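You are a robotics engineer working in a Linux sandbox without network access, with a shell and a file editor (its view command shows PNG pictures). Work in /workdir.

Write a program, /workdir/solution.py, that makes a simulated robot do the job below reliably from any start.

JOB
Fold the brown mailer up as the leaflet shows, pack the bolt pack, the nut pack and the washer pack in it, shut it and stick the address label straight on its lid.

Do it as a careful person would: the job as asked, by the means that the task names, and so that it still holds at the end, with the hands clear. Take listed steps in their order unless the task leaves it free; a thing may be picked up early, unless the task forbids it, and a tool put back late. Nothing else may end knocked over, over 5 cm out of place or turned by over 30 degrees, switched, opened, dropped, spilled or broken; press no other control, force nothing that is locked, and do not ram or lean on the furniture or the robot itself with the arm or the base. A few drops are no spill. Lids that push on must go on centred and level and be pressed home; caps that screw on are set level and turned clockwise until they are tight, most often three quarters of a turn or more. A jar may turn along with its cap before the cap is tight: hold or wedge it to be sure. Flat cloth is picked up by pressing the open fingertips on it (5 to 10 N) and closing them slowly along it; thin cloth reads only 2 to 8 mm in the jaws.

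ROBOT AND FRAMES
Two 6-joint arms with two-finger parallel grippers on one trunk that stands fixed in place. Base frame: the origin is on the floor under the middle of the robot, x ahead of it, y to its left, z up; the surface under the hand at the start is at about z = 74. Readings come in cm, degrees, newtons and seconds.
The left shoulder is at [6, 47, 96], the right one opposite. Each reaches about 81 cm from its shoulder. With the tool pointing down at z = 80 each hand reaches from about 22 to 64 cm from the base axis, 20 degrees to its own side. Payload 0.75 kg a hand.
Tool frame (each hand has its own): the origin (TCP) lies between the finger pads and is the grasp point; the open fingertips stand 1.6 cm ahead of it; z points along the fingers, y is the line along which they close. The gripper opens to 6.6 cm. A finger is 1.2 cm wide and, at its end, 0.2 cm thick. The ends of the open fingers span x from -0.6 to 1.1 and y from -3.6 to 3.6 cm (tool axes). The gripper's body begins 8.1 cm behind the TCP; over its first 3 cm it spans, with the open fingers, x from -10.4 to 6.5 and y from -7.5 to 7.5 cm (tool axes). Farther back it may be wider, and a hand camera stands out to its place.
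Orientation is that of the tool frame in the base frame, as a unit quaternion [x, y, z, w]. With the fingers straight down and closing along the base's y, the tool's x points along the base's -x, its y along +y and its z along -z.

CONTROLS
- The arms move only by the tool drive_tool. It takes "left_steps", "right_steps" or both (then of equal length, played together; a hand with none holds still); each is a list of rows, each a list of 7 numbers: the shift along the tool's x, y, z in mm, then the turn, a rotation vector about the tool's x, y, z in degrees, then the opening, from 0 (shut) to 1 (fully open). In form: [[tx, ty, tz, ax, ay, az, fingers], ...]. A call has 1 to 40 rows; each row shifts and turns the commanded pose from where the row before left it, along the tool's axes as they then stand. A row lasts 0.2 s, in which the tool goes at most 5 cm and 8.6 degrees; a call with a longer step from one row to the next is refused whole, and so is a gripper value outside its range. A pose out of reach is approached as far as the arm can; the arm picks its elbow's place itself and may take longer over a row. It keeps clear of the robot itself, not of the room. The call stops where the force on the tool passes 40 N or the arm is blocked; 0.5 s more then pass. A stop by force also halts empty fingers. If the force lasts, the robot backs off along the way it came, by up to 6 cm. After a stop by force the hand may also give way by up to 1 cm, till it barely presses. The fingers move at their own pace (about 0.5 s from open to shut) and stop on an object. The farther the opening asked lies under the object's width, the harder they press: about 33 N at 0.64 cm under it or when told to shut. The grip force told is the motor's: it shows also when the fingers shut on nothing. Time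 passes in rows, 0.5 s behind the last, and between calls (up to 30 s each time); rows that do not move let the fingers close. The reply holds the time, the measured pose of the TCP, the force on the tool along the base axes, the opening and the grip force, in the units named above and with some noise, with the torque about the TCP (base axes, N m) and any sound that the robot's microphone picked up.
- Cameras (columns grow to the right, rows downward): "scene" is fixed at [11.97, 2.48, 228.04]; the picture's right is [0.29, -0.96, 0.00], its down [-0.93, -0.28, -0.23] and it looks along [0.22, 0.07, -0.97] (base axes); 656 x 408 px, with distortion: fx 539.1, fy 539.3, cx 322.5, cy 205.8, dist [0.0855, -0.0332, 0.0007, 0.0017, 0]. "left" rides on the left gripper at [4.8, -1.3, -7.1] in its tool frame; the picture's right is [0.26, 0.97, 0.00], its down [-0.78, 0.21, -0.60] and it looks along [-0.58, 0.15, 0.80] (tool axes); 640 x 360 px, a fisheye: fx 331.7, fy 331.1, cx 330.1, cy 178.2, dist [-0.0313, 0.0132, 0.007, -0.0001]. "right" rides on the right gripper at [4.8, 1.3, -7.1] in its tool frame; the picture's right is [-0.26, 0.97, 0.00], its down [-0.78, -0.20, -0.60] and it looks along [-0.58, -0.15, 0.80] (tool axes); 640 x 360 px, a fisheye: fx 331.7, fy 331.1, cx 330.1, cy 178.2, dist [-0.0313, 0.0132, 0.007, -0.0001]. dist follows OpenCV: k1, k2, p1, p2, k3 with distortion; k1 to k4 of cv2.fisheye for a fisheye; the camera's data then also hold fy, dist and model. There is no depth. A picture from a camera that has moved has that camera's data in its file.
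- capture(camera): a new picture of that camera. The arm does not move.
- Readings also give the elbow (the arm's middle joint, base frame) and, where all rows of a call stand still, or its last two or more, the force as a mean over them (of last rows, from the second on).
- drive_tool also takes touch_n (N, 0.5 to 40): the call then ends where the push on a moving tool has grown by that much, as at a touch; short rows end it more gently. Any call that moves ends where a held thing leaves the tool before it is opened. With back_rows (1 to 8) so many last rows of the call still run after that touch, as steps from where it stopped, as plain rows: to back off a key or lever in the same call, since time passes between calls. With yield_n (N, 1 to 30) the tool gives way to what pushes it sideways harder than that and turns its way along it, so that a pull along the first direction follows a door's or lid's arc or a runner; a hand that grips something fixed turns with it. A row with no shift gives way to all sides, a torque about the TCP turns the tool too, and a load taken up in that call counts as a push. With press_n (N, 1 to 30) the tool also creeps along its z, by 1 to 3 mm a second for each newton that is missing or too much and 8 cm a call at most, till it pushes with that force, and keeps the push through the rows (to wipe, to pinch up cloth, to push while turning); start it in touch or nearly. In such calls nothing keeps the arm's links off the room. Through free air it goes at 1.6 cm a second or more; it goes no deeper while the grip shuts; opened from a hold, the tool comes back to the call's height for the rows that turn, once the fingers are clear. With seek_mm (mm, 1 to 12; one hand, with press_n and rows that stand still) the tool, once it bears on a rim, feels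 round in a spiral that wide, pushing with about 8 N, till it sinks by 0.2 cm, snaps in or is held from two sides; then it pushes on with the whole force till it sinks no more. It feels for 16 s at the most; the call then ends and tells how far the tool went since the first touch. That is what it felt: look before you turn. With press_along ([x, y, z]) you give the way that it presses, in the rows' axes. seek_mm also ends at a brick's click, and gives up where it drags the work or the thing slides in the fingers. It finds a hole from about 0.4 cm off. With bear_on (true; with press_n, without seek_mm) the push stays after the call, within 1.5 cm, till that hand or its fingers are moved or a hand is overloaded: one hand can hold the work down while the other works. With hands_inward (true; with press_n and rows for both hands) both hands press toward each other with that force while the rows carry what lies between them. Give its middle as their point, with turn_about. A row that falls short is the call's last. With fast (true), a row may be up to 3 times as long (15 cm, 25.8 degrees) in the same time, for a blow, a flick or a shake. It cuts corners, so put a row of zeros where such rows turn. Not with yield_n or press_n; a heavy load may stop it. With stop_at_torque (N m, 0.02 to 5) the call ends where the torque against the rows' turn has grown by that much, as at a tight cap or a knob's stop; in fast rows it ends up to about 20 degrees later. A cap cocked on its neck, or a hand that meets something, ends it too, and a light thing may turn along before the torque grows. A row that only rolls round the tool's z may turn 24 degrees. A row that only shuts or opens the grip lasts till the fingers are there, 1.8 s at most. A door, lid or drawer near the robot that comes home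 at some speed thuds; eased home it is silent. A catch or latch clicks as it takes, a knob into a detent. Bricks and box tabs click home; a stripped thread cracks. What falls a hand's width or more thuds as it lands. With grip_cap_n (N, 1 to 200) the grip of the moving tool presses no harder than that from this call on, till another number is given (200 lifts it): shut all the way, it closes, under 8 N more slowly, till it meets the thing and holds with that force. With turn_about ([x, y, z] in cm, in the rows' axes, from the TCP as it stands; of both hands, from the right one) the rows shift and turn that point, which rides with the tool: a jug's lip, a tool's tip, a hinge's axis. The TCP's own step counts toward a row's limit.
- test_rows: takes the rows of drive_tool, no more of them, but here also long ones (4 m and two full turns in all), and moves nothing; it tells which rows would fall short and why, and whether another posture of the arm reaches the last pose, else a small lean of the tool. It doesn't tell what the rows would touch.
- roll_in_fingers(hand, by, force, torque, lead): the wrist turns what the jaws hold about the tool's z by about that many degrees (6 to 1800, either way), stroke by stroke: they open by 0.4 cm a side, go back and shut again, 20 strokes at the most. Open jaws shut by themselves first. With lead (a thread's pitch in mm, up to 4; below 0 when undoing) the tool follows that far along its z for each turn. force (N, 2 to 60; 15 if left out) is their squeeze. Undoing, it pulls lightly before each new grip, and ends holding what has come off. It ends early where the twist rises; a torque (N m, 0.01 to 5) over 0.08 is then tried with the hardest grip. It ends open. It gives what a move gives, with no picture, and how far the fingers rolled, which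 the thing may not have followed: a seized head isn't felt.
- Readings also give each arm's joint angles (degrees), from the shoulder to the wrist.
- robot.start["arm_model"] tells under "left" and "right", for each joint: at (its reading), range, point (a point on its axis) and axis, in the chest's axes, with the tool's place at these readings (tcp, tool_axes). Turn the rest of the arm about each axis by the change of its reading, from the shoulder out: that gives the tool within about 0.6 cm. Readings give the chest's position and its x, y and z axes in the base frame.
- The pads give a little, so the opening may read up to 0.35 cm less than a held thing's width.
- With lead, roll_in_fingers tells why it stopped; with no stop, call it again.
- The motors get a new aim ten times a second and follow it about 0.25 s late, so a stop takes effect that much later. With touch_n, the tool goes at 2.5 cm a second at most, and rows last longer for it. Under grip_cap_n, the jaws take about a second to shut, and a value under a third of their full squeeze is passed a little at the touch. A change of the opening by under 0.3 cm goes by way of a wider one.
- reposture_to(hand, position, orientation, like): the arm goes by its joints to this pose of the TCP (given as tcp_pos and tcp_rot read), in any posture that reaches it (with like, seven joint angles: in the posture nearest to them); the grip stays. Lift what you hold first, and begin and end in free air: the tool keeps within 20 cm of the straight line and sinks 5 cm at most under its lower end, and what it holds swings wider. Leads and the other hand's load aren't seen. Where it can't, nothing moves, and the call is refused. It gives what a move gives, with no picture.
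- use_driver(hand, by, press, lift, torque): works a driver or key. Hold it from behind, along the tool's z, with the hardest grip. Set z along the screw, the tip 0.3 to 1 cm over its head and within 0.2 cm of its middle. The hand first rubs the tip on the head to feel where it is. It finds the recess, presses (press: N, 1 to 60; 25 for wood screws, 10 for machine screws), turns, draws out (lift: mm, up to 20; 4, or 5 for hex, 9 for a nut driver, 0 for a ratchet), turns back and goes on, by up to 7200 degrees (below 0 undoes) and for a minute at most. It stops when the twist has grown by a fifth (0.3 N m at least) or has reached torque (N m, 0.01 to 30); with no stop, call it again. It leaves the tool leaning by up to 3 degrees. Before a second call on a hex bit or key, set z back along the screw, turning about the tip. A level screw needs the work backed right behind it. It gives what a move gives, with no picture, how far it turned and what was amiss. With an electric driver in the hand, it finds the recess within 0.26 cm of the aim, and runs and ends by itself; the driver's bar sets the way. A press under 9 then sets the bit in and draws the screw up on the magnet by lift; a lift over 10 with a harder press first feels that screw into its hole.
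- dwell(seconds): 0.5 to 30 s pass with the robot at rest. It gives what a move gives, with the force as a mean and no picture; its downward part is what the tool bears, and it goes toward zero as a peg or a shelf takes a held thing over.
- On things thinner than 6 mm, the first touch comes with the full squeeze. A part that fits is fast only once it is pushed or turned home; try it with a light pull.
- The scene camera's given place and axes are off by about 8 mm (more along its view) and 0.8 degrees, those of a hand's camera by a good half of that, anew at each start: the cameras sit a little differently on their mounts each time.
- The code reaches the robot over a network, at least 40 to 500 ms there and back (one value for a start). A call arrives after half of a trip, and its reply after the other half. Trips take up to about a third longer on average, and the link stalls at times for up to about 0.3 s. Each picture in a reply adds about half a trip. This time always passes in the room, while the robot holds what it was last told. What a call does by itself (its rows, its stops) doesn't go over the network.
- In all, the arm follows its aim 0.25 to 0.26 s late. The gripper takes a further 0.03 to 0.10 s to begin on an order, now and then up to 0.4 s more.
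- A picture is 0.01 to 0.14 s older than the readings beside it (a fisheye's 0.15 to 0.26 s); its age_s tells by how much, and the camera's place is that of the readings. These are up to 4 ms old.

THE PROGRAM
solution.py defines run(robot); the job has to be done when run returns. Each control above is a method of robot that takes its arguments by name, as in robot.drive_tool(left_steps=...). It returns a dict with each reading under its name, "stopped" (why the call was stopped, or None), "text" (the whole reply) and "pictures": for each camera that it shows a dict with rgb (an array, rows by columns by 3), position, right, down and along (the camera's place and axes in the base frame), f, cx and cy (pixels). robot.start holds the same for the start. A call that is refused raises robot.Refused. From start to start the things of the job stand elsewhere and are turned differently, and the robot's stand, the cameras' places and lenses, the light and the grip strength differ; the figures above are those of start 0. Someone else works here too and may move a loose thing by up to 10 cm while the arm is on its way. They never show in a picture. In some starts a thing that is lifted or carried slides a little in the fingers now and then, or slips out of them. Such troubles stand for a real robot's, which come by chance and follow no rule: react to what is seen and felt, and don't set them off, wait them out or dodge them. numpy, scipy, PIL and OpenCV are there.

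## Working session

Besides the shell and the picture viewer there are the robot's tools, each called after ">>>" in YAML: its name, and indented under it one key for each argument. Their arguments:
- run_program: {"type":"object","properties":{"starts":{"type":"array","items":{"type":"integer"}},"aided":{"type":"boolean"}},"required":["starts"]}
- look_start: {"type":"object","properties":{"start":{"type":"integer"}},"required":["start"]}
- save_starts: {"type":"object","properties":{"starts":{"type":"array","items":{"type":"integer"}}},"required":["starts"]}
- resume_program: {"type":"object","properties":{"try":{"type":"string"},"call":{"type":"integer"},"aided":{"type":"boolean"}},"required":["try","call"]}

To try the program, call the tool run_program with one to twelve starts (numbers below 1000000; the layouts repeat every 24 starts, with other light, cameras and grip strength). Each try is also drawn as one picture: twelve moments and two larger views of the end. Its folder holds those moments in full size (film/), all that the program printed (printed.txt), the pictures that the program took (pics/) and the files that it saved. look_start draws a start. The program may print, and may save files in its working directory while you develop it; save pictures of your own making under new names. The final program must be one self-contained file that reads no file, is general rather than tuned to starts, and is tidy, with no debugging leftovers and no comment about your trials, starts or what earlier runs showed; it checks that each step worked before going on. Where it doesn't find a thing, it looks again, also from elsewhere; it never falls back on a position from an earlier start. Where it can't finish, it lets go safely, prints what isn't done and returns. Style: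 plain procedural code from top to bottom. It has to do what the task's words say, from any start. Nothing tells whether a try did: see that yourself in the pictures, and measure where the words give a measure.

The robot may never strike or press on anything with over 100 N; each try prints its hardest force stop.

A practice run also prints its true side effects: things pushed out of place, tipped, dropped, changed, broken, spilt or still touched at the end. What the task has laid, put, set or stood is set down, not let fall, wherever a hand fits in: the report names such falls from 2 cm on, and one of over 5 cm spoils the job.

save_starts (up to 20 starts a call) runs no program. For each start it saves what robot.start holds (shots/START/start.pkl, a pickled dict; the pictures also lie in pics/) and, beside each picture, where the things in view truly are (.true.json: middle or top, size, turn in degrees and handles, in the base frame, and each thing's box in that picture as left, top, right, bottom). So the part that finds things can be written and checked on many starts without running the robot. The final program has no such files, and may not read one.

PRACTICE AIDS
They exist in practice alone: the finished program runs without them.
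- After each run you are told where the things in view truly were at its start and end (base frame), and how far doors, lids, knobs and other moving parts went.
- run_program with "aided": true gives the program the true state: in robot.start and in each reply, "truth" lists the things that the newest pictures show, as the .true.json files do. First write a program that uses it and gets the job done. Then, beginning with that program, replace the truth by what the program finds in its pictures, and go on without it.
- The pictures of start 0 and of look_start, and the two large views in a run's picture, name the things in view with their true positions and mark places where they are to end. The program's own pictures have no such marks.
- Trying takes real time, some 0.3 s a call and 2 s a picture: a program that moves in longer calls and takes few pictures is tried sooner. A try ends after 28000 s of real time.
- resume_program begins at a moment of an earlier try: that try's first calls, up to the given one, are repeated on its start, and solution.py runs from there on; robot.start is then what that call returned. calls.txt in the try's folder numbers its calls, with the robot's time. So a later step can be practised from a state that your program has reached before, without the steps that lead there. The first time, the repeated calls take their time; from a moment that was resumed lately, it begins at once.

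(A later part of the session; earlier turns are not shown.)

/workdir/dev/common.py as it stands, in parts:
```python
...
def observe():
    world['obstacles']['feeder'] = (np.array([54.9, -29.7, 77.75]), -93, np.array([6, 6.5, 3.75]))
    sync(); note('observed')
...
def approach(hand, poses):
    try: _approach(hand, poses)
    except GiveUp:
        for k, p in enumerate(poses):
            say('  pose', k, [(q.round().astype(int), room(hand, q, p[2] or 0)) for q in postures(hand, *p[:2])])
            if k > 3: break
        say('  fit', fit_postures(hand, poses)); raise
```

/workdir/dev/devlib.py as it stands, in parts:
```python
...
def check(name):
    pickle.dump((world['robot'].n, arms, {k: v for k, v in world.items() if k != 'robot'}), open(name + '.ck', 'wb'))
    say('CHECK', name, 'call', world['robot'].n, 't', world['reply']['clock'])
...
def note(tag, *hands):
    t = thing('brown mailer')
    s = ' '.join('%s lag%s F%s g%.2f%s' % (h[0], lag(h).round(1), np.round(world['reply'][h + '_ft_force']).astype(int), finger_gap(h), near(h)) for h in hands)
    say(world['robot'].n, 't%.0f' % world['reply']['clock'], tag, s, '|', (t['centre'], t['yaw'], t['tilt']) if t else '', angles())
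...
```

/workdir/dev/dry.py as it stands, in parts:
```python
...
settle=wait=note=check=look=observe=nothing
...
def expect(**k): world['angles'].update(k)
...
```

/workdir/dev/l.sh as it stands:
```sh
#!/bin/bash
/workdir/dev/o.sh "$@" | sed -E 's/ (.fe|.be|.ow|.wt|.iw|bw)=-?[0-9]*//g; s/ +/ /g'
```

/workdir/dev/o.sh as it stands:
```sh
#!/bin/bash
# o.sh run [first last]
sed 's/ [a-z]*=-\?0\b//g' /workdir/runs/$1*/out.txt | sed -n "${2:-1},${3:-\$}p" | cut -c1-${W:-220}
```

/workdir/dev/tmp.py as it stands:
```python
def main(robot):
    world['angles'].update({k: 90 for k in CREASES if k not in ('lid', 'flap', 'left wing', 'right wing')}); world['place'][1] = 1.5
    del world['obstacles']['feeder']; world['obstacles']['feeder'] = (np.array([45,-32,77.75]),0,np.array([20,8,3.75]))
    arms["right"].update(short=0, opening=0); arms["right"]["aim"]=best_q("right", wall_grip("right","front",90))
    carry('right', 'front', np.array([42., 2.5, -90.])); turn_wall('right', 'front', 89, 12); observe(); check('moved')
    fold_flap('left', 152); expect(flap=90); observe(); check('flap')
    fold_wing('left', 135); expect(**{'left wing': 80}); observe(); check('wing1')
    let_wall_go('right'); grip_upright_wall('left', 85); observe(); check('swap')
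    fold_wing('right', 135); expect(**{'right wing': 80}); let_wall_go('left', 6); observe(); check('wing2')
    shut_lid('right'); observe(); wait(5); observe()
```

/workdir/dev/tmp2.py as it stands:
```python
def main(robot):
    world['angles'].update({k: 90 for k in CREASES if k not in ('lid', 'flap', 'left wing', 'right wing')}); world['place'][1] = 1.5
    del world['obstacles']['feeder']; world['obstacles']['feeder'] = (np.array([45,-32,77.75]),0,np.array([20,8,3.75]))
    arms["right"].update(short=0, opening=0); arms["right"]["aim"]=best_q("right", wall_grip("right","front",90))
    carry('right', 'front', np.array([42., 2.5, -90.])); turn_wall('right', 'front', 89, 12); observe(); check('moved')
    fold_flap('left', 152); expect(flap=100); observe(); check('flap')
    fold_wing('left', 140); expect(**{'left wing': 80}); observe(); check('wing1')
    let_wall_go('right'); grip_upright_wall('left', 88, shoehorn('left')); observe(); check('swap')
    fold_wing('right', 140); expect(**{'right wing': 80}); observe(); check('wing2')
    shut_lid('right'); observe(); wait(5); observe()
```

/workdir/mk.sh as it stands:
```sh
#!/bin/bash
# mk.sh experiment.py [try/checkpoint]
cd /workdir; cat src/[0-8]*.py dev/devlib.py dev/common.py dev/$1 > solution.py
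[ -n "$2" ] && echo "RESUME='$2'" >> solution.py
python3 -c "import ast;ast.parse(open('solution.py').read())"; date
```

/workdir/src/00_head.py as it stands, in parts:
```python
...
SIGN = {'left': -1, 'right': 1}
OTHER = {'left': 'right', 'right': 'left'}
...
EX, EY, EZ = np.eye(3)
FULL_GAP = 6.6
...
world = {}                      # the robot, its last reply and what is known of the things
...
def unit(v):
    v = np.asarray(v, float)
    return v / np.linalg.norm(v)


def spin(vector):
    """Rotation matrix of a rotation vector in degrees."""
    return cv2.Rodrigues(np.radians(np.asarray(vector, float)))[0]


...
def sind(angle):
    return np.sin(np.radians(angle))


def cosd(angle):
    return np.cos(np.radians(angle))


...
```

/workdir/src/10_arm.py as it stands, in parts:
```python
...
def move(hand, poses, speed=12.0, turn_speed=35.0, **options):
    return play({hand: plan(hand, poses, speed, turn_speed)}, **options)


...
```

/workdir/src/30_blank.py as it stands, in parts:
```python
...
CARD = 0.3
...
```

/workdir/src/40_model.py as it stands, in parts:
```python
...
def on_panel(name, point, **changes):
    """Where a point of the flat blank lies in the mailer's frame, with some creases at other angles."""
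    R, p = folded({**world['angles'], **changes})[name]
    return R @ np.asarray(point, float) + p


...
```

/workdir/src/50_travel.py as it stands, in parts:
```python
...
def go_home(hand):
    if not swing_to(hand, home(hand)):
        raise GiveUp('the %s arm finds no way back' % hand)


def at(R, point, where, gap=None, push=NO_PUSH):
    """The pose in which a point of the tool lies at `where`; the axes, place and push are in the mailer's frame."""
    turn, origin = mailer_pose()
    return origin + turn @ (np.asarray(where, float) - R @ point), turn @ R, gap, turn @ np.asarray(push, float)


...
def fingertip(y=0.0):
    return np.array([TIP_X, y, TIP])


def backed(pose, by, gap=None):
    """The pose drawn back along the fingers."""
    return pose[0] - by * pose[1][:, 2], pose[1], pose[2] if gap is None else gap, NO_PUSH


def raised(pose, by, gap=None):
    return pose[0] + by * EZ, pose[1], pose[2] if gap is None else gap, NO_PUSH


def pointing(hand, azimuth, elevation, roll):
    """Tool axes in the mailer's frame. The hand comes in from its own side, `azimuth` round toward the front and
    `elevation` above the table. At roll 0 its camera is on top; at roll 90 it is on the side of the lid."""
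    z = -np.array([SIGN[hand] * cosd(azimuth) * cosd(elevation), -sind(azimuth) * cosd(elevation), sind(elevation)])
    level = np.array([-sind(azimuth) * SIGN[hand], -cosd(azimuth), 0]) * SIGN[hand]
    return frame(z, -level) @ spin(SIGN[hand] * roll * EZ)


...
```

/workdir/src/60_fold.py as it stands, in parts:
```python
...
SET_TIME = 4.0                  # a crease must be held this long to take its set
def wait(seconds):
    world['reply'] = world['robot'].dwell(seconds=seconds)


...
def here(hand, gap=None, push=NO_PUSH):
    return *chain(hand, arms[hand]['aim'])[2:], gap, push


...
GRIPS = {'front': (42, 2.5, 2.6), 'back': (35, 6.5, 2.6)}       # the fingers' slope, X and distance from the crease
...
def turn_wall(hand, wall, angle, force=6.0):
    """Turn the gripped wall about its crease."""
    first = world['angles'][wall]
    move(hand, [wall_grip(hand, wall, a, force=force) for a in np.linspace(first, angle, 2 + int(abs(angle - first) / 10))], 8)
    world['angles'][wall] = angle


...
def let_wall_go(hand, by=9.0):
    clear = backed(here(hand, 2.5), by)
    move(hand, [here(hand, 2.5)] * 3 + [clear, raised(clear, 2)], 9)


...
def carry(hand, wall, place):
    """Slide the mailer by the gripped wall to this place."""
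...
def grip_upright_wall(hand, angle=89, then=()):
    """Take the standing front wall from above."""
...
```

```bash
cd /workdir && cat > src/70_lid.py <<'E'


# ---------------------------------------------------------------- shutting the lid

def lid_point(X, forward, up):
    """A point given from the lid's crease: toward the inside and along the lid. The back wall is taken as upright."""
    return on_panel('lid', (X, 10.15 + up, CARD / 2 + forward), back=90)


def lid_axes(angle):
    return spin((angle + world['angles']['lid']) * EX)


def roll_flap(hand):
    """Take the flap from the side and turn it about its crease."""
    def pose(angle, gap=0.0, force=0.0):
        where = lid_point(4.8 * SIGN[hand], 3.05 * sind(angle), 10 + 3.05 * cosd(angle))
        return at(lid_axes(angle) @ pointing(hand, 0, 0, 0), fingertip(), where, gap, force * unit((lid_point(0, 0, 0) - where) * [0, 1, 1]))

    first = world['angles']['flap']
    arc = [pose(angle, force=np.interp(angle, [0, 20], [0, 4])) for angle in np.r_[first:150:15, 150]]
    approach(hand, [backed(pose(first, 5.0), 7), pose(first, 5.0)] + arc + [flap_pinch(hand, 180)])
    move(hand, [pose(first, 5.0)], 8)
    settle(hand, 0.2)
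    move(hand, [pose(first)] * 4 + arc, 5)
    note('flap', hand, OTHER[hand])
    wait(SET_TIME)
    move(hand, [pose(angle) for angle in np.r_[150:90:-15, 90]] + [pose(90, 1.5)] * 3 + [backed(pose(90, 1.5), 6)], 9)
    world['angles']['flap'] = 85


def flap_pinch(hand, angle, gap=None, back=0.0):
    """The pose in which the jaws, from the side, span the lid and the flap at this angle."""
    half = (180 - angle) / 2
    deep = 3 * cosd(half) - 0.55
    where = lid_point(3.5 * SIGN[hand], deep * sind(half) - back, 10 - deep * cosd(half))
    return at(lid_axes(180 - half) @ pointing(hand, 0, 0, 0), fingertip(), where, 6 * sind(half) + 0.5 / cosd(half) if gap is None else gap)


def pinch_flap(hand):
    """Squeeze the flap flat against the lid."""
    wide = flap_pinch(hand, 85, FULL_GAP, 0.9)
    move(hand, [backed(wide, 7), wide], 8)
    settle(hand, 0.2)
    for angle in range(85, 181, 19):
        move(hand, [flap_pinch(hand, angle)] * 2, 4, 25)
        note('pinch', hand)
    move(hand, [flap_pinch(hand, 180, 0.0)] * 3)
    wait(SET_TIME)
    note('pinched', hand)
    wide = flap_pinch(hand, 100, FULL_GAP, 0.9)
    move(hand, [flap_pinch(hand, 140, 4.5), wide, backed(wide, 9)], 8)


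def fold_wing(hand):
    """The front finger sweeps the wing round; the rear one backs the lid when the wing is past square."""
    def pose(X, forward, gap, push=(0, 0)):
        R = pointing(hand, np.interp(forward + 2 * (10 - X), [0, 6], [-10, 0]), 20, 180)
        return at(R, fingertip(-gap / 2 * np.sign(R[1, 1])), lid_point(X * SIGN[hand], forward, 4.7), gap, (-push[0] * SIGN[hand], -push[1], 0))

    sweep = [pose(10.4, -0.3, 3.5), pose(10.0, 2.3, 3.5, (0, 2)), pose(9.3, 3.4, 4.4, (1, 3)), pose(8.4, 3.6, 5.4, (2, 2))]
    squeeze = [pose(7.4, 3.4, 5.4, (3, 1)), pose(6.3, 3.0, 5.0, (3, 0)), pose(5.4, 2.4, 3.0, (3, 0)), pose(4.9, 1.6, 1.8, (2, 0))]
    start = pose(10.6, -3.2, 3.5)
    approach(hand, [backed(start, 5), start] + sweep + squeeze)
    move(hand, [start], 8)
    settle(hand, 0.25, 2)
    for step in sweep + squeeze:
        move(hand, [step], 4)
        note('wing', hand)
    wait(SET_TIME)
    move(hand, [pose(5.4, 2.6, 4.5), pose(8.5, 2.8, 4.8), pose(15, 2.8, 4.8)], 8)


def shoehorn(hand):
    """Poses that take the hand from its grip on the front wall to a loose hold, leaning out, with one finger inside."""
    poses = []
    for lean, slope, z, gap, force in ((8, 36, 3.2, 0.7, 0), (20, 36, 3.7, 0.9, 2), (34, 36, 4.2, 1.0, 3), (46, 40, 4.5, 1.1, 4)):
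        R = spin(lean * EX) @ pointing(hand, 0, slope, 180)
        where = (1.5 * SIGN[hand], -5.0 + (5.2 - z) * np.tan(np.radians(lean)), z)
        poses.append(at(R, fingertip(gap / 2 * np.sign(R[1, 1])), where, gap, -force * EZ))
    return poses


def shut_lid(hand):
    """Push the lid over and down. The other hand first holds the front wall, then guides the flap in like a shoehorn."""
    guide = OTHER[hand]

    def pose(angle, clear=0.0, force=0.0):
        world['angles']['lid'] = angle
        X = np.interp(angle, [0, 40], [3.0, -0.5]) * SIGN[hand]
        return at(pointing(hand, 0, 35, 90), fingertip(), lid_point(X, -0.6 - clear, 6.5), 0.0, force * lid_axes(90) @ EZ)

    first = world['angles']['lid']
    poses = [pose(93), pose(first, 2.5)][::-1]
    approach(hand, [backed(poses[0], 8)] + poses)
    move(hand, poses[:1], 8)
    for angle in np.r_[first:42:12, 42]:
        move(hand, [pose(angle, force=2)], 5)
        note('lid', hand, guide)
    check('half')
    for step in shoehorn(guide):
        move(guide, [step], 3, 20)
        note('horn', hand, guide)
    for angle in range(50, 81, 6):
        move(hand, [pose(angle, force=3)], 5)
        note('lid', hand, guide)
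    check('entered')
    move(guide, [backed(here(guide), 3), raised(backed(here(guide), 7), -1)], 4)
    note('out', hand, guide)
    for angle, force in ((85, 5), (90, 8), (92, 12)):
        move(hand, [pose(angle, force=force)], 3)
        note('lid', hand)
    wait(SET_TIME)
    move(hand, [pose(90, 1.0), backed(raised(pose(90, 1.0), 6), 6)], 4)
    note('let go', hand)
E
cat > dev/e24.py <<'E'
def main(robot):
    observe()
    roll_flap('left'); pinch_flap('left'); expect(flap=100); observe(); check('flap')
    fold_wing('left'); expect(**{'left wing': 85}); observe(); check('wing1')
    let_wall_go('right'); grip_upright_wall('left', 88, shoehorn('left')); observe(); check('swap')
    fold_wing('right'); expect(**{'right wing': 85}); observe(); check('wing2')
    shut_lid('right'); observe(); wait(5); observe()
E
(head -5 dev/tmp.py; tail -n +3 dev/e24.py) > dev/tmp2.py && ./mk.sh e24.py 045_start20/moved && python3 dev/dry.py tmp2.py 42 | tail -n +3
```

```text
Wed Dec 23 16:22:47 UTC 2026
l roll_flap roll_flap 35 [  24   49   96  110   76 -118] q4min 74 left wing -1.0 lid 0.2 flap 0.7
l roll_flap roll_flap 20 [ 17  41 107 105  81 -59] q4min 75 left wing -1.0 lid 0.2
l pinch_flap pinch_flap 3 [ 26  47  95 111  75 -97] q4min 74 left wing -0.3 lid 0.1 flap 0.4
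l pinch_flap pinch_flap 3 [  26   48   94  111   75 -107] q4min 74 flap -0.2 left wing -0.2 lid 0.2
l pinch_flap pinch_flap 3 [  26   49   94  111   75 -117] q4min 74 flap -0.5 left wing 0.1 lid 0.3
l pinch_flap pinch_flap 3 [  26   49   93  111   75 -126] q4min 74 flap -0.6 left wing 0.3 lid 0.4
l pinch_flap pinch_flap 3 [  25   50   92  111   75 -136] q4min 74 flap -0.0 lid 0.4 left wing 0.4
l pinch_flap pinch_flap 3 [  25   50   91  110   75 -145] q4min 74 lid 0.4 flap 0.4 left wing 0.4
l pinch_flap pinch_flap 3 [  25   50   91  110   75 -145] q4min 74 lid 0.1 left wing 0.2 flap 0.5
l pinch_flap pinch_flap 12 [  14   45  101  102   82 -107] q4min 74 flap -0.3 lid 0.6 left wing 0.6
l fold_wing fold_wing 1 [  26   43   95   95   58 -135] q4min 58 left wing 0.3 lid 0.5
r let_wall_go let_wall_go 12 [  39   25  111   77   36 -114] q4min 30 right top 0.2 right inner 0.2 right outer 0.3 front 0.6 right front ear 0.6
l grip_upright_wall grip_upright_wall 6 [ 41  37 108 -86 -33  47] q4min 33 left top 0.3 left inner 0.3 left wing 0.3 left outer 0.4
l grip_upright_wall grip_upright_wall 6 [ 41  37 108 -86 -33  47] q4min 33 front 0.1 left top 0.2 left inner 0.2 left wing 0.3 left outer 0.3 left front ear 0.6
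r swing_to fold_wing 8 [  16   52   71   76   74 -120] q4min 55 FEEDER 1.2
r fold_wing fold_wing 4 [  21   56   68   79   70 -119] q4min 70 FEEDER 1.1
r fold_wing fold_wing 1 [  31   46   88   97   54 -131] q4min 54 right wing 0.3 lid 0.5
r fold_wing fold_wing 7 [  19   45   90   81   70 -132] q4min 54 FEEDER -0.4
r swing_to shut_lid 1 [  19   45   90   81   70 -132] q4min 69 FEEDER -0.4
r swing_to shut_lid 8 [  19   29   94   81   70 -132] q4min 69 FEEDER -0.4
r shut_lid shut_lid 5 [  33   47   71 -114  -48   -8] q4min 48 lid 0.6 flap 0.6 right wing 0.6
r shut_lid shut_lid 3 [  35   43   78 -110  -46  -12] q4min 45 lid -0.6 flap -0.5 right wing -0.4
r shut_lid shut_lid 2 [  37   42   80 -109  -44  -12] q4min 43 lid -0.9 right wing -0.8 flap -0.6
r shut_lid shut_lid 2 [  38   42   81 -107  -42  -13] q4min 42 lid -1.1 right wing -0.7 flap -0.6
r shut_lid shut_lid 2 [  40   42   82 -105  -40  -14] q4min 40 lid -0.6 flap -0.4 right wing 0.1
r shut_lid shut_lid 1 [  41   42   83 -104  -40  -15] q4min 39 lid -0.4 flap -0.0 right wing 0.6
l shut_lid shut_lid 3 [ 41  39 110 -69 -36  26] q4min 33 flap -0.7 left wing -0.3 front 0.2 left top 0.3 left inner 0.3 left outer 0.3 lid 0.3 left front ear 0.5
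l shut_lid shut_lid 3 [ 44  37 115 -51 -35   1] q4min 35 flap -0.8 left wing -0.0 lid 0.3 front 0.4 left top 0.5 left inner 0.5 left outer 0.6
l shut_lid shut_lid 4 [ 47  38 119 -30 -39 -27] q4min 35 flap -0.1 left wing 0.3 lid 0.4 front 0.4
l shut_lid shut_lid 4 [ 51  38 121 -10 -43 -50] q4min 39 front 0.5 left wing 0.6 flap 0.6
r shut_lid shut_lid 1 [  42   42   85 -102  -39  -17] q4min 38 lid -0.0 flap 0.4
r shut_lid shut_lid 1 [  42   42   86 -101  -38  -19] q4min 38 lid 0.2 flap 0.6
r shut_lid shut_lid 1 [ 42  42  87 -99 -38 -21] q4min 37 lid 0.4
r shut_lid shut_lid 1 [ 43  43  87 -98 -37 -23] q4min 37 lid 0.5
r shut_lid shut_lid 1 [ 43  43  88 -96 -37 -24] q4min 37 lid 0.7
l shut_lid shut_lid 9 [ 50  30 135 -11 -49 -51] q4min 43 lid -0.2 flap -0.2
time 115.60000000000001
```

```bash
cd /workdir && sed -i 's/\[-10, 0\]), 20, 180)/[-10, 0]), 28, 180)/; s/pose(15, 2.8, 4.8)\], 8)/backed(pose(8.5, 2.8, 4.8), 6)], 8)/; s/np.r_\[first:42:12, 42\]/np.r_[first:38:12, 38]/; s/range(50, 81, 6)/range(44, 81, 6)/' src/70_lid.py && ./mk.sh e24.py 045_start20/moved && python3 dev/dry.py tmp2.py 42 | grep -i 'feeder\|other\|trunk\|give'
```

```text
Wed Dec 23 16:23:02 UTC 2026
```

>>> resume_program:
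  try: "045_start20"
  call: 187
  aided: true

```text
start 20: the program ran to its end; ended at 517 s after 84 calls; force stops 0; side effects: none; picture: runs/048_start20/film.png
truly, at the start (base frame, cm): brown mailer middle [40.9, -0.7, 74.1], turned -88.0 degrees; bolt pack middle [57.6, 14.9, 75.0], turned 19.0 degrees; brown mailer inside top [41.3, -0.7, 74.3], turned -88.0 degrees; nut pack middle [45.2, 23.0, 74.9], turned 88.0 degrees; washer pack middle [64.6, 41.4, 74.9], turned 117.0 degrees; address label middle [50.4, -29.4, 81.5], turned -93.0 degrees; brown mailer right front ear middle [33.7, -11.4, 74.1], turned to -0.0 degrees (shut 90.0, open 0.0); brown mailer front wall middle [33.3, -0.9, 74.1], turned to 0.0 degrees (shut 90.0, open 0.0); brown mailer left front ear middle [33.1, 9.5, 74.1], turned to -0.0 degrees (shut 90.0, open 0.0); brown mailer right outer wall middle [41.2, -11.8, 74.1], turned to -0.0 degrees (shut 90.0, open 0.0); brown mailer left inner wall middle [40.4, 16.0, 74.1], turned to 0.0 degrees (shut 90.0, open 0.0); brown mailer left wall top middle [40.5, 13.2, 74.1], turned to -0.0 degrees (shut 90.0, open 0.0); brown mailer right wall top middle [41.3, -14.6, 74.1], turned to -0.0 degrees (shut 90.0, open 0.0); brown mailer left outer wall middle [40.6, 10.4, 74.1], turned to -0.0 degrees (shut 90.0, open 0.0); brown mailer right inner wall middle [41.3, -17.4, 74.1], turned to 0.0 degrees (shut 90.0, open 0.0); brown mailer right back ear middle [48.7, -11.0, 74.1], turned to 0.0 degrees (shut 90.0, open 0.0)
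truly, at the end (base frame, cm): brown mailer middle [37.5, 3.9, 74.1], turned -136.0 degrees; bolt pack middle [57.7, 18.6, 75.0], turned -1.0 degrees; nut pack middle [49.1, 25.9, 74.9], turned 66.0 degrees; washer pack middle [64.6, 41.4, 74.9], turned 117.0 degrees; address label middle [50.4, -29.4, 81.5], turned -93.0 degrees; brown mailer front wall middle [33.9, 7.6, 76.6], turned to 88.8 degrees (shut 90.0, open 0.0); brown mailer left front ear middle [41.4, 11.8, 76.6], turned to 89.4 degrees (shut 90.0, open 0.0); brown mailer tuck flap middle [37.8, 3.6, 88.5], turned to 82.7 degrees (shut 90.0, open 0.0); brown mailer lid middle [40.2, 1.2, 84.0], turned to 12.7 degrees (shut 90.0, open 0.0); brown mailer left wall top middle [43.5, 9.6, 79.1], turned to 93.8 degrees (shut 90.0, open 0.0); brown mailer left inner wall middle [43.2, 9.4, 76.7], turned to 85.4 degrees (shut 90.0, open 0.0); brown mailer left outer wall middle [43.7, 9.9, 76.7], turned to 89.5 degrees (shut 90.0, open 0.0); brown mailer right lid wing middle [33.0, -4.3, 83.8], turned to 35.6 degrees (shut 90.0, open 0.0); brown mailer right wall top middle [31.6, -1.9, 79.1], turned to 94.1 degrees (shut 90.0, open 0.0); brown mailer right inner wall middle [31.8, -1.6, 76.7], turned to 85.1 degrees (shut 90.0, open 0.0); brown mailer back wall middle [41.1, 0.2, 76.7], turned to 91.5 degrees (shut 90.0, open 0.0)
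truly, parts that move: brown mailer right front ear turns from 90 (shut) to 0 (open) degrees: -0 at the start, -0 to 89.4 on the way, 89.4 at the end; brown mailer front wall turns from 90 (shut) to 0 (open) degrees: 0 at the start, 0 to 91.5 on the way, 88.8 at the end; brown mailer left front ear turns from 90 (shut) to 0 (open) degrees: -0 at the start, -0 to 90.3 on the way, 89.4 at the end; brown mailer right outer wall turns from 90 (shut) to 0 (open) degrees: -0 at the start, -0 to 89.5 on the way, 89.5 at the end; brown mailer left inner wall turns from 90 (shut) to 0 (open) degrees: 0 at the start, 0 to 98 on the way, 85.4 at the end; brown mailer left wall top turns from 90 (shut) to 0 (open) degrees: -0 at the start, -0 to 94.3 on the way, 93.8 at the end; brown mailer right wall top turns from 90 (shut) to 0 (open) degrees: -0 at the start, -0 to 94.3 on the way, 94.1 at the end; brown mailer left outer wall turns from 90 (shut) to 0 (open) degrees: -0 at the start, -0 to 90.5 on the way, 89.5 at the end
```

```bash
cd /workdir && sed -i 's/|bw)=/)=/' dev/l.sh && dev/l.sh 048
```

```text
187 t374 observed | ([41.7, 2.2, 74.2], -90.0, 1) fw=90 bw=90
191 t387 flap l lag[-0.6 -0.2 -0.5] F[-9 2 6] g0.19 r lag[0. 0. 0.] F[4 4 7] g0.19 | ([41.8, 2.0, 74.1], -91.0, 0) fw=89 l=9 tf=143 llw=-30
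198 t404 pinch l lag[ 1.2 1.3 -0.2] F[10 6 -5] g5.18 | ([42.7, 0.7, 74.2], -100.0, 0) fw=90 bw=86 l=5 tf=83 llw=-18
199 t405 pinch l lag[-1.9 -1.6 -0.3] F[-3 1 3] g4.29 BODY left wing -0.9 | ([42.3, 1.2, 74.2], -95.0, 0) fw=91 bw=85 l=-1 tf=83 llw=-14
200 t406 pinch l lag[-1.8 -1.6 -0.2] F[-6 3 3] g3.40 BODY left wing -0.8 | ([42.3, 1.2, 74.2], -95.0, 1) fw=91 bw=85 l=-1 tf=83 llw=-14
201 t407 pinch l lag[-1.7 -1.5 -0.1] F[-6 3 5] g2.51 BODY left wing -0.6 | ([42.3, 1.3, 74.2], -95.0, 1) fw=91 l=-1 tf=83 llw=-14
202 t408 pinch l lag[-1.7 -1.5 -0. ] F[-6 3 5] g1.54 BODY left wing -0.7 | ([42.2, 1.3, 74.2], -95.0, 1) fw=91 l=-1 tf=83 llw=-14
203 t410 pinch l lag[-1.8 -1.5 -0.2] F[-6 3 6] g0.54 BODY left wing -0.8 | ([42.2, 1.3, 74.2], -95.0, 1) fw=91 l=-1 tf=83 llw=-14
205 t415 pinched l lag[-1.7 -1.5 -0.2] F[-3 2 3] g0.00 BODY left wing -0.8 | ([42.2, 1.3, 74.2], -95.0, 1) fw=91 l=-1 tf=83 llw=-14
206 t418 observed | ([42.2, 1.3, 74.2], -94.0, 0) fw=90 bw=84 llw=-14
CHECK flap call 206 t 418.3
211 t424 wing l lag[ 0.4 0.5 -0. ] F[14 -4 -4] g3.46 | ([42.1, 1.4, 74.2], -94.0, 0) fw=90 bw=85 llw=6
212 t426 wing l lag[ 0.4 0.6 -0.1] F[13 0 -6] g3.43 | ([42.1, 1.4, 74.2], -94.0, 1) fw=90 bw=88 llw=31
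213 t427 wing l lag[-0.3 -0.1 -0.2] F[12 -2 -7] g4.37 | ([42.0, 1.5, 74.3], -93.0, 1) fw=90 l=7 llw=67
214 t428 wing l lag[-0.6 -0.3 -0.1] F[ 7 1 -4] g5.43 | ([42.0, 1.5, 74.3], -93.0, 1) fw=90 l=5 llw=88
215 t429 wing l lag[-0.5 -0.6 0.1] F[-8 6 3] g5.43 | ([42.0, 1.5, 74.2], -93.0, 1) fw=90 l=2 tf=83 llw=110
216 t430 wing l lag[-0.3 -0.6 0.2] F[-8 5 3] g5.05 | ([42.0, 1.5, 74.2], -93.0, 1) fw=89 l=-1 tf=83 llw=126
217 t431 wing l lag[-0. -0.4 0.2] F[4 1 0] g3.94 | ([42.1, 1.4, 74.2], -94.0, 0) fw=89 l=-2 tf=83 llw=115
218 t432 wing l lag[-0. -0.2 0.2] F[-7 5 2] g3.78 | ([42.2, 1.3, 74.2], -95.0, 0) fw=89 l=-1 tf=83 llw=119
220 t438 observed | ([42.0, 1.5, 74.2], -93.0, 0) fw=88 bw=86 llw=56
CHECK wing1 call 220 t 438.4
228 t454 holding l lag[ 0.1 -0.3 0.2] F[-3 3 16] g0.24 BODY left wing 0.3 | ([42.8, 1.4, 74.2], -91.0, 1) fw=89 bw=85
228 t454 observed | ([42.8, 1.4, 74.2], -91.0, 1) fw=89 bw=85
CHECK swap call 228 t 454.0
233 t460 wing r lag[ 0.3 -0.1 -0.1] F[12 5 -6] g3.46 | ([42.8, 1.4, 74.3], -91.0, 1) fw=88 bw=85 l=2 rlw=5
234 t462 wing r lag[ 0.5 -0.3 0. ] F[12 2 -5] g3.40 | ([42.6, 1.2, 74.3], -92.0, 2) fw=89 l=4 rlw=35
235 t463 wing r lag[-0.5 0.4 -0.2] F[10 2 -5] g4.37 | ([42.6, 1.2, 74.4], -92.0, 2) fw=89 l=4 rlw=76
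236 t464 wing r lag[-0.8 0.6 -0.1] F[-4 -4 -2] g5.37 | ([42.6, 1.2, 74.3], -92.0, 2) fw=89 l=2 rlw=92
237 t465 wing r lag[-1. 1.2 0.2] F[-9 -6 3] g5.37 | ([42.6, 1.2, 74.3], -92.0, 2) fw=89 l=-1 tf=83 rlw=47
238 t466 wing r lag[-0.6 0.8 0.4] F[-8 -5 3] g4.97 | ([42.6, 1.2, 74.3], -92.0, 2) fw=89 l=-1 tf=83 rlw=47
239 t467 wing r lag[-0.5 0.7 0.3] F[-6 -5 3] g3.05 | ([42.6, 1.2, 74.3], -92.0, 2) fw=89 l=1 tf=83 rlw=46
240 t468 wing r lag[-0.5 0.6 0.3] F[-8 -5 4] g1.78 | ([42.6, 1.2, 74.3], -92.0, 2) fw=89 bw=86 l=2 tf=83 rlw=30
242 t475 observed | ([42.6, 1.2, 74.3], -92.0, 2) fw=89 bw=86 llw=54 rlw=35
CHECK wing2 call 242 t 475.0
247 t482 lid r lag[ 0.3 -0.4 -0.3] F[ 8 2 -5] g0.00 l lag[ 0. -0.4 0.1] F[-3 3 17] g0.19 BODY left wing -0.2 | ([42.6, 1.1, 74.4], -93.0, 2) fw=89 bw=86 l=10 tf=83 rlw=35
248 t483 lid r lag[ 0.9 -1. -0.3] F[13 2 -4] g0.00 l lag[-0. -0.4 0.1] F[-2 2 18] g0.19 BODY left wing -0.8 | ([42.6, 1.1, 74.4], -93.0, 2) fw=89 bw=90 l=10 tf=83 rlw=35
249 t484 lid r lag[ 1.5 -1.4 -0.2] F[14 2 -2] g0.00 l lag[-0. -0.4 0.1] F[-2 3 18] g0.19 BODY left wing -1.3 | ([42.6, 1.1, 74.4], -93.0, 3) fw=89 bw=92 l=15 tf=83 rlw=35
250 t484 lid r lag[ 2. -1.7 0. ] F[ 7 -4 4] g0.00 l lag[-0. -0.4 0.1] F[-4 4 19] g0.19 BODY left wing -1.3 | ([42.5, 1.1, 74.4], -93.0, 3) fw=89 bw=92 l=22 tf=83 rlw=35
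251 t485 lid r lag[ 1.6 -1.3 0.1] F[ 6 -3 5] g0.00 l lag[-0. -0.4 0.1] F[-3 4 18] g0.19 BODY left wing -1.2 | ([42.5, 1.1, 74.4], -93.0, 3) fw=89 bw=92 l=26 tf=83 rlw=35
CHECK half call 251 t 485.3
252 t486 horn r lag[ 0.4 -0.3 -0. ] F[ 3 -2 3] g0.00 l lag[-0.1 -0.1 0.2] F[-2 5 10] g0.70 BODY left wing 0.1 | ([42.7, 0.3, 74.5], -97.0, 4) fw=92 bw=92 l=32 tf=83 llw=-23 rlw=35
253 t488 horn r lag[ 0. -0. -0.] F[ 2 -1 4] g0.00 l lag[-0.4 -0.2 -0.4] F[ 6 -5 -1] g0.97 | ([42.4, 0.2, 74.7], -99.0, 6) fw=92 bw=92 l=30 tf=83 llw=-7 rlw=35
254 t489 horn r lag[-0.3 0.2 -0.1] F[ 1 -1 4] g0.00 BODY right wing -0.1 l lag[-0.6 0.1 -0.7] F[0 0 4] g1.03 | ([42.6, 0.4, 75.5], -99.0, 15) fw=92 bw=92 l=26 tf=83 llw=-7 rlw=36
255 t490 horn r lag[-0.3 0.2 -0.1] F[ 1 -1 4] g0.00 BODY right wing -0.9 l lag[-0.7 0.3 -1.1] F[ 1 -2 3] g1.08 | ([42.5, 0.1, 76.6], -104.0, 29) fw=92 bw=92 l=16 tf=83 llw=-7 rlw=36
256 t491 lid r lag[ 0.1 -0.1 -0.1] F[7 2 3] g0.00 BODY right wing -1.0 l lag[-0.9 0.3 -1.3] F[0 0 2] g1.08 | ([42.1, 0.1, 77.1], -104.0, 36) fw=92 bw=92 l=14 tf=83 llw=-7
257 t492 lid r lag[ 0.6 -0.2 0.3] F[10 4 2] g0.00 BODY right wing -1.0 l lag[-0.9 0.3 -1.3] F[ 0 -1 2] g1.05 | ([42.1, 0.1, 77.1], -104.0, 35) fw=92 bw=92 l=14 tf=83 llw=-7
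258 t493 lid r lag[ 1.1 -0.3 0.7] F[10 2 5] g0.00 BODY right wing -1.0 l lag[-0.9 0.3 -1.3] F[0 1 2] g1.08 | ([42.1, 0.1, 77.1], -104.0, 35) fw=92 bw=92 l=14 tf=83 llw=-7
259 t494 lid r lag[ 1.6 -0.4 1.1] F[10 4 8] g0.00 BODY right wing -1.0 l lag[-0.9 0.3 -1.3] F[-1 1 3] g1.08 | ([42.0, 0.1, 77.0], -105.0, 34) fw=92 bw=92 l=14 tf=83 llw=-7
260 t494 lid r lag[ 1.9 -0.5 1.7] F[ 9 2 11] g0.00 BODY right wing -0.9 l lag[-1. 0.3 -1.3] F[-2 0 3] g1.08 | ([42.0, 0.1, 76.9], -105.0, 33) fw=92 bw=92 l=14 tf=83 llw=-7
261 t495 lid r lag[ 2.5 -0.8 1.8] F[10 2 12] g0.00 BODY right wing -1.2 l lag[-1.2 0.2 -1.3] F[-2 1 3] g1.16 | ([41.7, 0.0, 76.6], -105.0, 28) fw=92 bw=92 l=17 tf=83 llw=-7
262 t496 lid r lag[ 2.9 -0.8 2.3] F[12 1 15] g0.00 BODY right wing -1.0 l lag[-1.2 0.2 -1.3] F[-2 1 3] g1.19 | ([41.7, 0.0, 76.5], -105.0, 27) fw=91 bw=92 l=22 tf=83 llw=-7
CHECK entered call 262 t 496.2
263 t499 out r lag[ 1.1 -0.7 -0. ] F[4 0 4] g0.00 BODY right wing -1.5 l lag[-1. -0.1 -1.1] F[ 1 -5 -12] g1.43 | ([39.0, 5.4, 75.7], -105.0, 9) fw=85 bw=92 l=15 rlw=36
264 t499 lid r lag[ 0.6 -0.9 -0.7] F[2 0 3] g0.00 BODY right wing -1.2 | ([37.9, 4.4, 74.3], -126.0, 2) fw=86 bw=92 l=13 tf=83 rlw=36
 >> 265 ['stopped in row 1 (left hand): the held thing left the tool; the commanded pose is now the measured one']
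267 t502 lid r lag[ 0.5 -1.1 -1.1] F[ 1 -1 4] g0.00 BODY flap -1.5 | ([37.7, 4.1, 74.1], -133.0, 0) fw=88 bw=92 l=13 rlw=36
268 t502 lid r lag[ 0.1 -1.4 -2.4] F[ 0 -1 3] g0.00 BODY right wing -1.5 | ([37.6, 4.1, 74.2], -134.0, 0) fw=88 bw=92 l=13 rlw=36
270 t511 let go r lag[-0.1 0. -0. ] F[ 7 6 -5] g0.00 | ([37.5, 3.9, 74.1], -136.0, 0) fw=89 l=13 tf=83 rlw=36
270 t511 observed | ([37.5, 3.9, 74.1], -136.0, 0) fw=89 l=13 tf=83 rlw=36
271 t517 observed | ([37.5, 3.9, 74.1], -136.0, 0) fw=89 l=13 tf=83 rlw=36
```

```bash
cd /workdir && python3 - <<'E'
s=open('src/70_lid.py').read()
a=s.index("def flap_pinch"); b=s.index("def fold_wing")
s=s[:a]+'''def flap_pinch(hand, angle, gap=None, back=0.0):
    """The pose in which the fingertips span the lid and the flap at this angle."""
    half = (180 - angle) / 2
    deep = 3 * cosd(half) - 0.4
    where = lid_point(1.5 * SIGN[hand], deep * sind(half) - back, 10 - deep * cosd(half))
    return at(lid_axes(-half) @ pointing(hand, 0, 36, 180), fingertip(), where, 6 * sind(half) + 0.5 / cosd(half) if gap is None else gap)


def pinch_flap(hand):
    """Squeeze the flap flat against the lid."""
    wide = flap_pinch(hand, 85, FULL_GAP, 0.6)
    approach(hand, [backed(wide, 7), wide, flap_pinch(hand, 180)])
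    move(hand, [backed(wide, 3)], 8)
    settle(hand, 0.2)
    move(hand, [wide], 4)
    for angle in range(85, 181, 19):
        move(hand, [flap_pinch(hand, angle)] * 2, 4, 25)
        note('pinch', hand)
    move(hand, [flap_pinch(hand, 180, 0.0)] * 3)
    wait(SET_TIME)
    note('pinched', hand)
    wide = flap_pinch(hand, 110, FULL_GAP, 0.6)
    move(hand, [flap_pinch(hand, 150, 4.5), wide, backed(wide, 8)], 8)


'''+s[b:]
a=s.index("def shoehorn"); 
s=s[:a]+'''def shoehorn(hand):
    """Poses that take the hand from its grip on the front wall to a loose hold, leaning out, with one finger inside."""
    poses = []
    for lean, X, z, gap, force in ((8, 5.2, 3.5, 0.7, 0), (20, 5.0, 3.8, 0.9, 2), (34, 4.6, 4.2, 1.0, 3), (46, 4.0, 4.5, 1.1, 4)):
        R = spin(lean * EX) @ pointing(hand, 0, 41, 180)
        where = (X * SIGN[hand], -5.0 + (5.2 - z) * np.tan(np.radians(lean)), z)
        poses.append(at(R, fingertip(gap / 2 * np.sign(R[1, 1])), where, gap, -force * EZ))
    return poses


def shut_lid(hand):
    """Push the lid over and down. The other hand first holds the front wall, then guides the flap in like a shoehorn."""
    guide = OTHER[hand]

    def pose(angle, clear=0.0, force=0.0):
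        world['angles']['lid'] = angle
        X = np.interp(angle, [0, 55], [3.0, -2.5]) * SIGN[hand]
        return at(pointing(hand, 0, 35, 90), fingertip(), lid_point(X, -0.6 - clear, 6.3), 0.0, force * lid_axes(90) @ EZ)

    first = world['angles']['lid']
    poses = [pose(93), pose(first, 2.5)][::-1]
    approach(hand, [backed(poses[0], 8)] + poses)
    move(hand, poses[:1], 8)
    for angle in np.r_[first:58:8, 58]:
        move(hand, [pose(angle, force=3)], 5)
        note('lid', hand, guide)
    check('half')
    for step in shoehorn(guide):
        move(guide, [step], 3, 20)
        note('horn', hand, guide)
    for angle in range(62, 81, 6):
        move(hand, [pose(angle, force=3)], 5)
        note('lid', hand, guide)
    check('entered')
    move(guide, [backed(here(guide), 3), raised(backed(here(guide), 7), -1)], 4)
    note('out', hand, guide)
    for angle, force in ((85, 5), (90, 8), (92, 12)):
        move(hand, [pose(angle, force=force)], 3)
        note('lid', hand)
    wait(SET_TIME)
    move(hand, [pose(90, 1.0), backed(raised(pose(90, 1.0), 6), 6)], 4)
    note('let go', hand)
'''
open('src/70_lid.py','w').write(s)
E
cat > dev/e25.py <<'E'
def main(robot):
    GRIPS['front'] = (45, 5.0, 3.2)
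    go_home('right'); go_home('left'); observe()
    grip_upright_wall('left', 87, shoehorn('left')); observe()
    carry('left', 'front', np.array([41., 0.5, -90.])); turn_wall('left', 'front', 88, 10); observe(); check('held')
    pinch_flap('right'); expect(flap=100); observe(); check('flap')
    shut_lid('right'); observe(); wait(5); observe()
E
(head -3 dev/tmp.py; echo "    world['angles'].update({'flap':84,'left wing':80,'right wing':60})"; tail -n +2 dev/e25.py) > dev/tmp2.py && ./mk.sh e25.py 045_start20/wing2 && python3 dev/dry.py tmp2.py 42
```

```text
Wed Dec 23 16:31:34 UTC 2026
l grip_upright_wall grip_upright_wall 6 [ 40  34 110 -91 -31  50] q4min 30 left top -0.2 left inner -0.2 left outer 0.0 left front ear 0.2
l grip_upright_wall grip_upright_wall 6 [ 40  34 110 -91 -31  50] q4min 30 left top -0.3 left inner -0.3 left outer -0.1 left front ear -0.0 front 0.1
l carry carry 8 [ 41  35 109 -94 -32  56] q4min 31 left top -0.3 left outer -0.3 left inner -0.3 front -0.3 left front ear -0.2
l turn_wall turn_wall 4 [ 42  35 110 -91 -31  52] q4min 30 left top -0.3 left inner -0.3 left outer -0.1 left front ear -0.0 front 0.1
r pinch_flap pinch_flap 3 [ 32  49  67  65  67 -73] q4min 66 flap -0.2
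r pinch_flap pinch_flap 3 [ 33  45  72  65  59 -81] q4min 59 flap -0.8
r pinch_flap pinch_flap 3 [ 34  42  77  66  52 -91] q4min 52 flap -0.8
r pinch_flap pinch_flap 3 [  35   40   82   69   45 -101] q4min 44 flap -1.0 lid 0.4 right wing 0.7
r pinch_flap pinch_flap 3 [  35   40   82   69   45 -101] q4min 44 flap -1.0 lid 0.1 right wing 0.5
r pinch_flap pinch_flap 11 [ 24  47  62  63  80 -66] q4min 48 flap -1.0
r shut_lid shut_lid 5 [  32   44   78 -111  -48  -13] q4min 48 flap 0.5 lid 0.5 right wing 0.6
r shut_lid shut_lid 3 [  33   40   85 -107  -46  -17] q4min 45 right wing -0.9 lid -0.6 flap -0.5
r shut_lid shut_lid 2 [  35   40   86 -106  -44  -17] q4min 44 right wing -0.9 lid -0.8 flap -0.4
r shut_lid shut_lid 2 [  36   40   86 -105  -43  -17] q4min 43 lid -1.1 right wing -0.7 flap -0.3
r shut_lid shut_lid 2 [  38   39   87 -104  -42  -18] q4min 42 lid -1.1 right wing -0.8 flap -0.6
r shut_lid shut_lid 2 [  39   40   87 -103  -41  -18] q4min 40 lid -0.8 flap -0.5 right wing 0.0
r shut_lid shut_lid 2 [  40   40   88 -102  -40  -19] q4min 39 lid -0.4 flap -0.1
r shut_lid shut_lid 2 [  42   41   88 -100  -39  -20] q4min 38 lid -0.1 flap 0.4
r shut_lid shut_lid 2 [ 43  41  88 -99 -38 -21] q4min 37 lid 0.2 right wing 0.7
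r shut_lid shut_lid 1 [ 43  42  88 -98 -37 -21] q4min 37 lid 0.2 right wing 0.7
l shut_lid shut_lid 3 [ 42  35 114 -73 -31  30] q4min 30 left wing -0.5 flap -0.3 left top -0.3 left inner -0.2 left outer -0.2 left front ear -0.1 front 0.4 lid 0.6
l shut_lid shut_lid 3 [ 45  34 118 -49 -30   1] q4min 29 flap -0.6 left wing -0.5 left top -0.1 left outer -0.1 left inner -0.0 left front ear 0.1 front 0.6
l shut_lid shut_lid 4 [ 49  35 122 -22 -35 -31] q4min 30 flap -0.5 left wing -0.2 left top 0.2 left inner 0.2 left outer 0.3 left front ear 0.5 front 0.6
l shut_lid shut_lid 3 [ 53  37 123  -7 -43 -51] q4min 37 flap -0.2 left wing 0.4 left top 0.6 left inner 0.6 front 0.7
r shut_lid shut_lid 1 [ 43  42  89 -97 -37 -22] q4min 37 lid 0.4
r shut_lid shut_lid 1 [ 43  42  89 -96 -37 -24] q4min 36 lid 0.5
r shut_lid shut_lid 1 [ 43  43  90 -94 -37 -26] q4min 36 lid 0.7
l shut_lid shut_lid 9 [ 52  29 137  -8 -49 -52] q4min 43 lid -0.1 flap 0.1 left wing 0.5
r shut_lid shut_lid 1 [ 44  44  90 -91 -36 -30] q4min 36 right outer 0.3 right top 0.3
r shut_lid shut_lid 1 [ 44  45  90 -91 -36 -30] q4min 36 right outer 0.1 right top 0.1 right inner 0.6
r shut_lid shut_lid 17 [  39   27   99 -105  -41  -16] q4min 36 right outer 0.4 right top 0.4
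time 69.8
```

```bash
cd /workdir && sed -i "s/(45, 5.0, 3.2)/(47, 4.6, 3.4)/" dev/e25.py && python3 - <<'E'
s=open('/workdir/src/70_lid.py').read()
s=s.replace("((8, 5.2, 3.5, 0.7, 0), (20, 5.0, 3.8, 0.9, 2), (34, 4.6, 4.2, 1.0, 3), (46, 4.0, 4.5, 1.1, 4))","((8, 4.6, 3.7, 0.7, 0), (20, 4.6, 4.0, 0.9, 2), (34, 4.4, 4.3, 1.0, 3), (46, 4.0, 4.5, 1.1, 4))")
s=s.replace("np.interp(angle, [0, 55], [3.0, -2.5])","np.interp(angle, [0, 55, 78, 90], [3.0, -2.5, -2.5, 0.0])").replace("pointing(hand, 0, 35, 90)","pointing(hand, 0, 38, 90)")
open('/workdir/src/70_lid.py','w').write(s)
E
./mk.sh e25.py 045_start20/wing2
```

```text
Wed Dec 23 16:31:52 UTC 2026
```

>>> resume_program:
  try: "045_start20"
  call: 227
  aided: true

```text
start 20: the program ran to its end; ended at 553 s after 60 calls; force stops 0; side effects: none; picture: runs/049_start20/film.png
truly, at the start (base frame, cm): brown mailer middle [40.9, -0.7, 74.1], turned -88.0 degrees; bolt pack middle [57.6, 14.9, 75.0], turned 19.0 degrees; brown mailer inside top [41.3, -0.7, 74.3], turned -88.0 degrees; nut pack middle [45.2, 23.0, 74.9], turned 88.0 degrees; washer pack middle [64.6, 41.4, 74.9], turned 117.0 degrees; address label middle [50.4, -29.4, 81.5], turned -93.0 degrees; brown mailer right front ear middle [33.7, -11.4, 74.1], turned to -0.0 degrees (shut 90.0, open 0.0); brown mailer front wall middle [33.3, -0.9, 74.1], turned to 0.0 degrees (shut 90.0, open 0.0); brown mailer left front ear middle [33.1, 9.5, 74.1], turned to -0.0 degrees (shut 90.0, open 0.0); brown mailer right outer wall middle [41.2, -11.8, 74.1], turned to -0.0 degrees (shut 90.0, open 0.0); brown mailer left inner wall middle [40.4, 16.0, 74.1], turned to 0.0 degrees (shut 90.0, open 0.0); brown mailer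 left wall top middle [40.5, 13.2, 74.1], turned to -0.0 degrees (shut 90.0, open 0.0); brown mailer right wall top middle [41.3, -14.6, 74.1], turned to -0.0 degrees (shut 90.0, open 0.0); brown mailer left outer wall middle [40.6, 10.4, 74.1], turned to -0.0 degrees (shut 90.0, open 0.0); brown mailer right inner wall middle [41.3, -17.4, 74.1], turned to 0.0 degrees (shut 90.0, open 0.0); brown mailer right back ear middle [48.7, -11.0, 74.1], turned to 0.0 degrees (shut 90.0, open 0.0)
truly, at the end (base frame, cm): brown mailer middle [35.7, 4.6, 74.1], turned -120.0 degrees; bolt pack middle [57.7, 18.6, 75.0], turned -1.0 degrees; nut pack middle [49.1, 25.9, 74.9], turned 66.0 degrees; washer pack middle [64.6, 41.4, 74.9], turned 117.0 degrees; address label middle [50.4, -29.4, 81.5], turned -93.0 degrees; brown mailer front wall middle [31.1, 7.3, 76.6], turned to 85.1 degrees (shut 90.0, open 0.0); brown mailer left front ear middle [37.1, 13.3, 76.7], turned to 89.5 degrees (shut 90.0, open 0.0); brown mailer left wall top middle [39.9, 11.8, 79.1], turned to 93.5 degrees (shut 90.0, open 0.0); brown mailer left inner wall middle [39.7, 11.4, 76.7], turned to 85.7 degrees (shut 90.0, open 0.0); brown mailer left outer wall middle [40.0, 12.0, 76.7], turned to 89.4 degrees (shut 90.0, open 0.0); brown mailer left lid wing middle [41.4, 10.3, 83.6], turned to 79.5 degrees (shut 90.0, open 0.0); brown mailer tuck flap middle [36.3, 4.3, 87.8], turned to 103.1 degrees (shut 90.0, open 0.0); brown mailer right lid wing middle [33.5, -3.8, 83.7], turned to 57.0 degrees (shut 90.0, open 0.0); brown mailer lid middle [39.0, 2.7, 84.0], turned to 12.8 degrees (shut 90.0, open 0.0); brown mailer back wall middle [40.1, 2.0, 76.7], turned to 91.5 degrees (shut 90.0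, open 0.0); brown mailer right wall top middle [31.6, -2.6, 79.1], turned to 94.3 degrees (shut 90.0, open 0.0)
truly, parts that move: brown mailer right front ear turns from 90 (shut) to 0 (open) degrees: -0 at the start, -0 to 89.4 on the way, 89.4 at the end; brown mailer front wall turns from 90 (shut) to 0 (open) degrees: 0 at the start, 0 to 91.5 on the way, 85.1 at the end; brown mailer left front ear turns from 90 (shut) to 0 (open) degrees: -0 at the start, -0 to 89.5 on the way, 89.5 at the end; brown mailer right outer wall turns from 90 (shut) to 0 (open) degrees: -0 at the start, -0 to 89.5 on the way, 89.5 at the end; brown mailer left inner wall turns from 90 (shut) to 0 (open) degrees: 0 at the start, 0 to 98 on the way, 85.7 at the end; brown mailer left wall top turns from 90 (shut) to 0 (open) degrees: -0 at the start, -0 to 93.6 on the way, 93.5 at the end; brown mailer right wall top turns from 90 (shut) to 0 (open) degrees: -0 at the start, -0 to 94.4 on the way, 94.3 at the end; brown mailer left outer wall turns from 90 (shut) to 0 (open) degrees: -0 at the start, -0 to 89.6 on the way, 89.4 at the end
```

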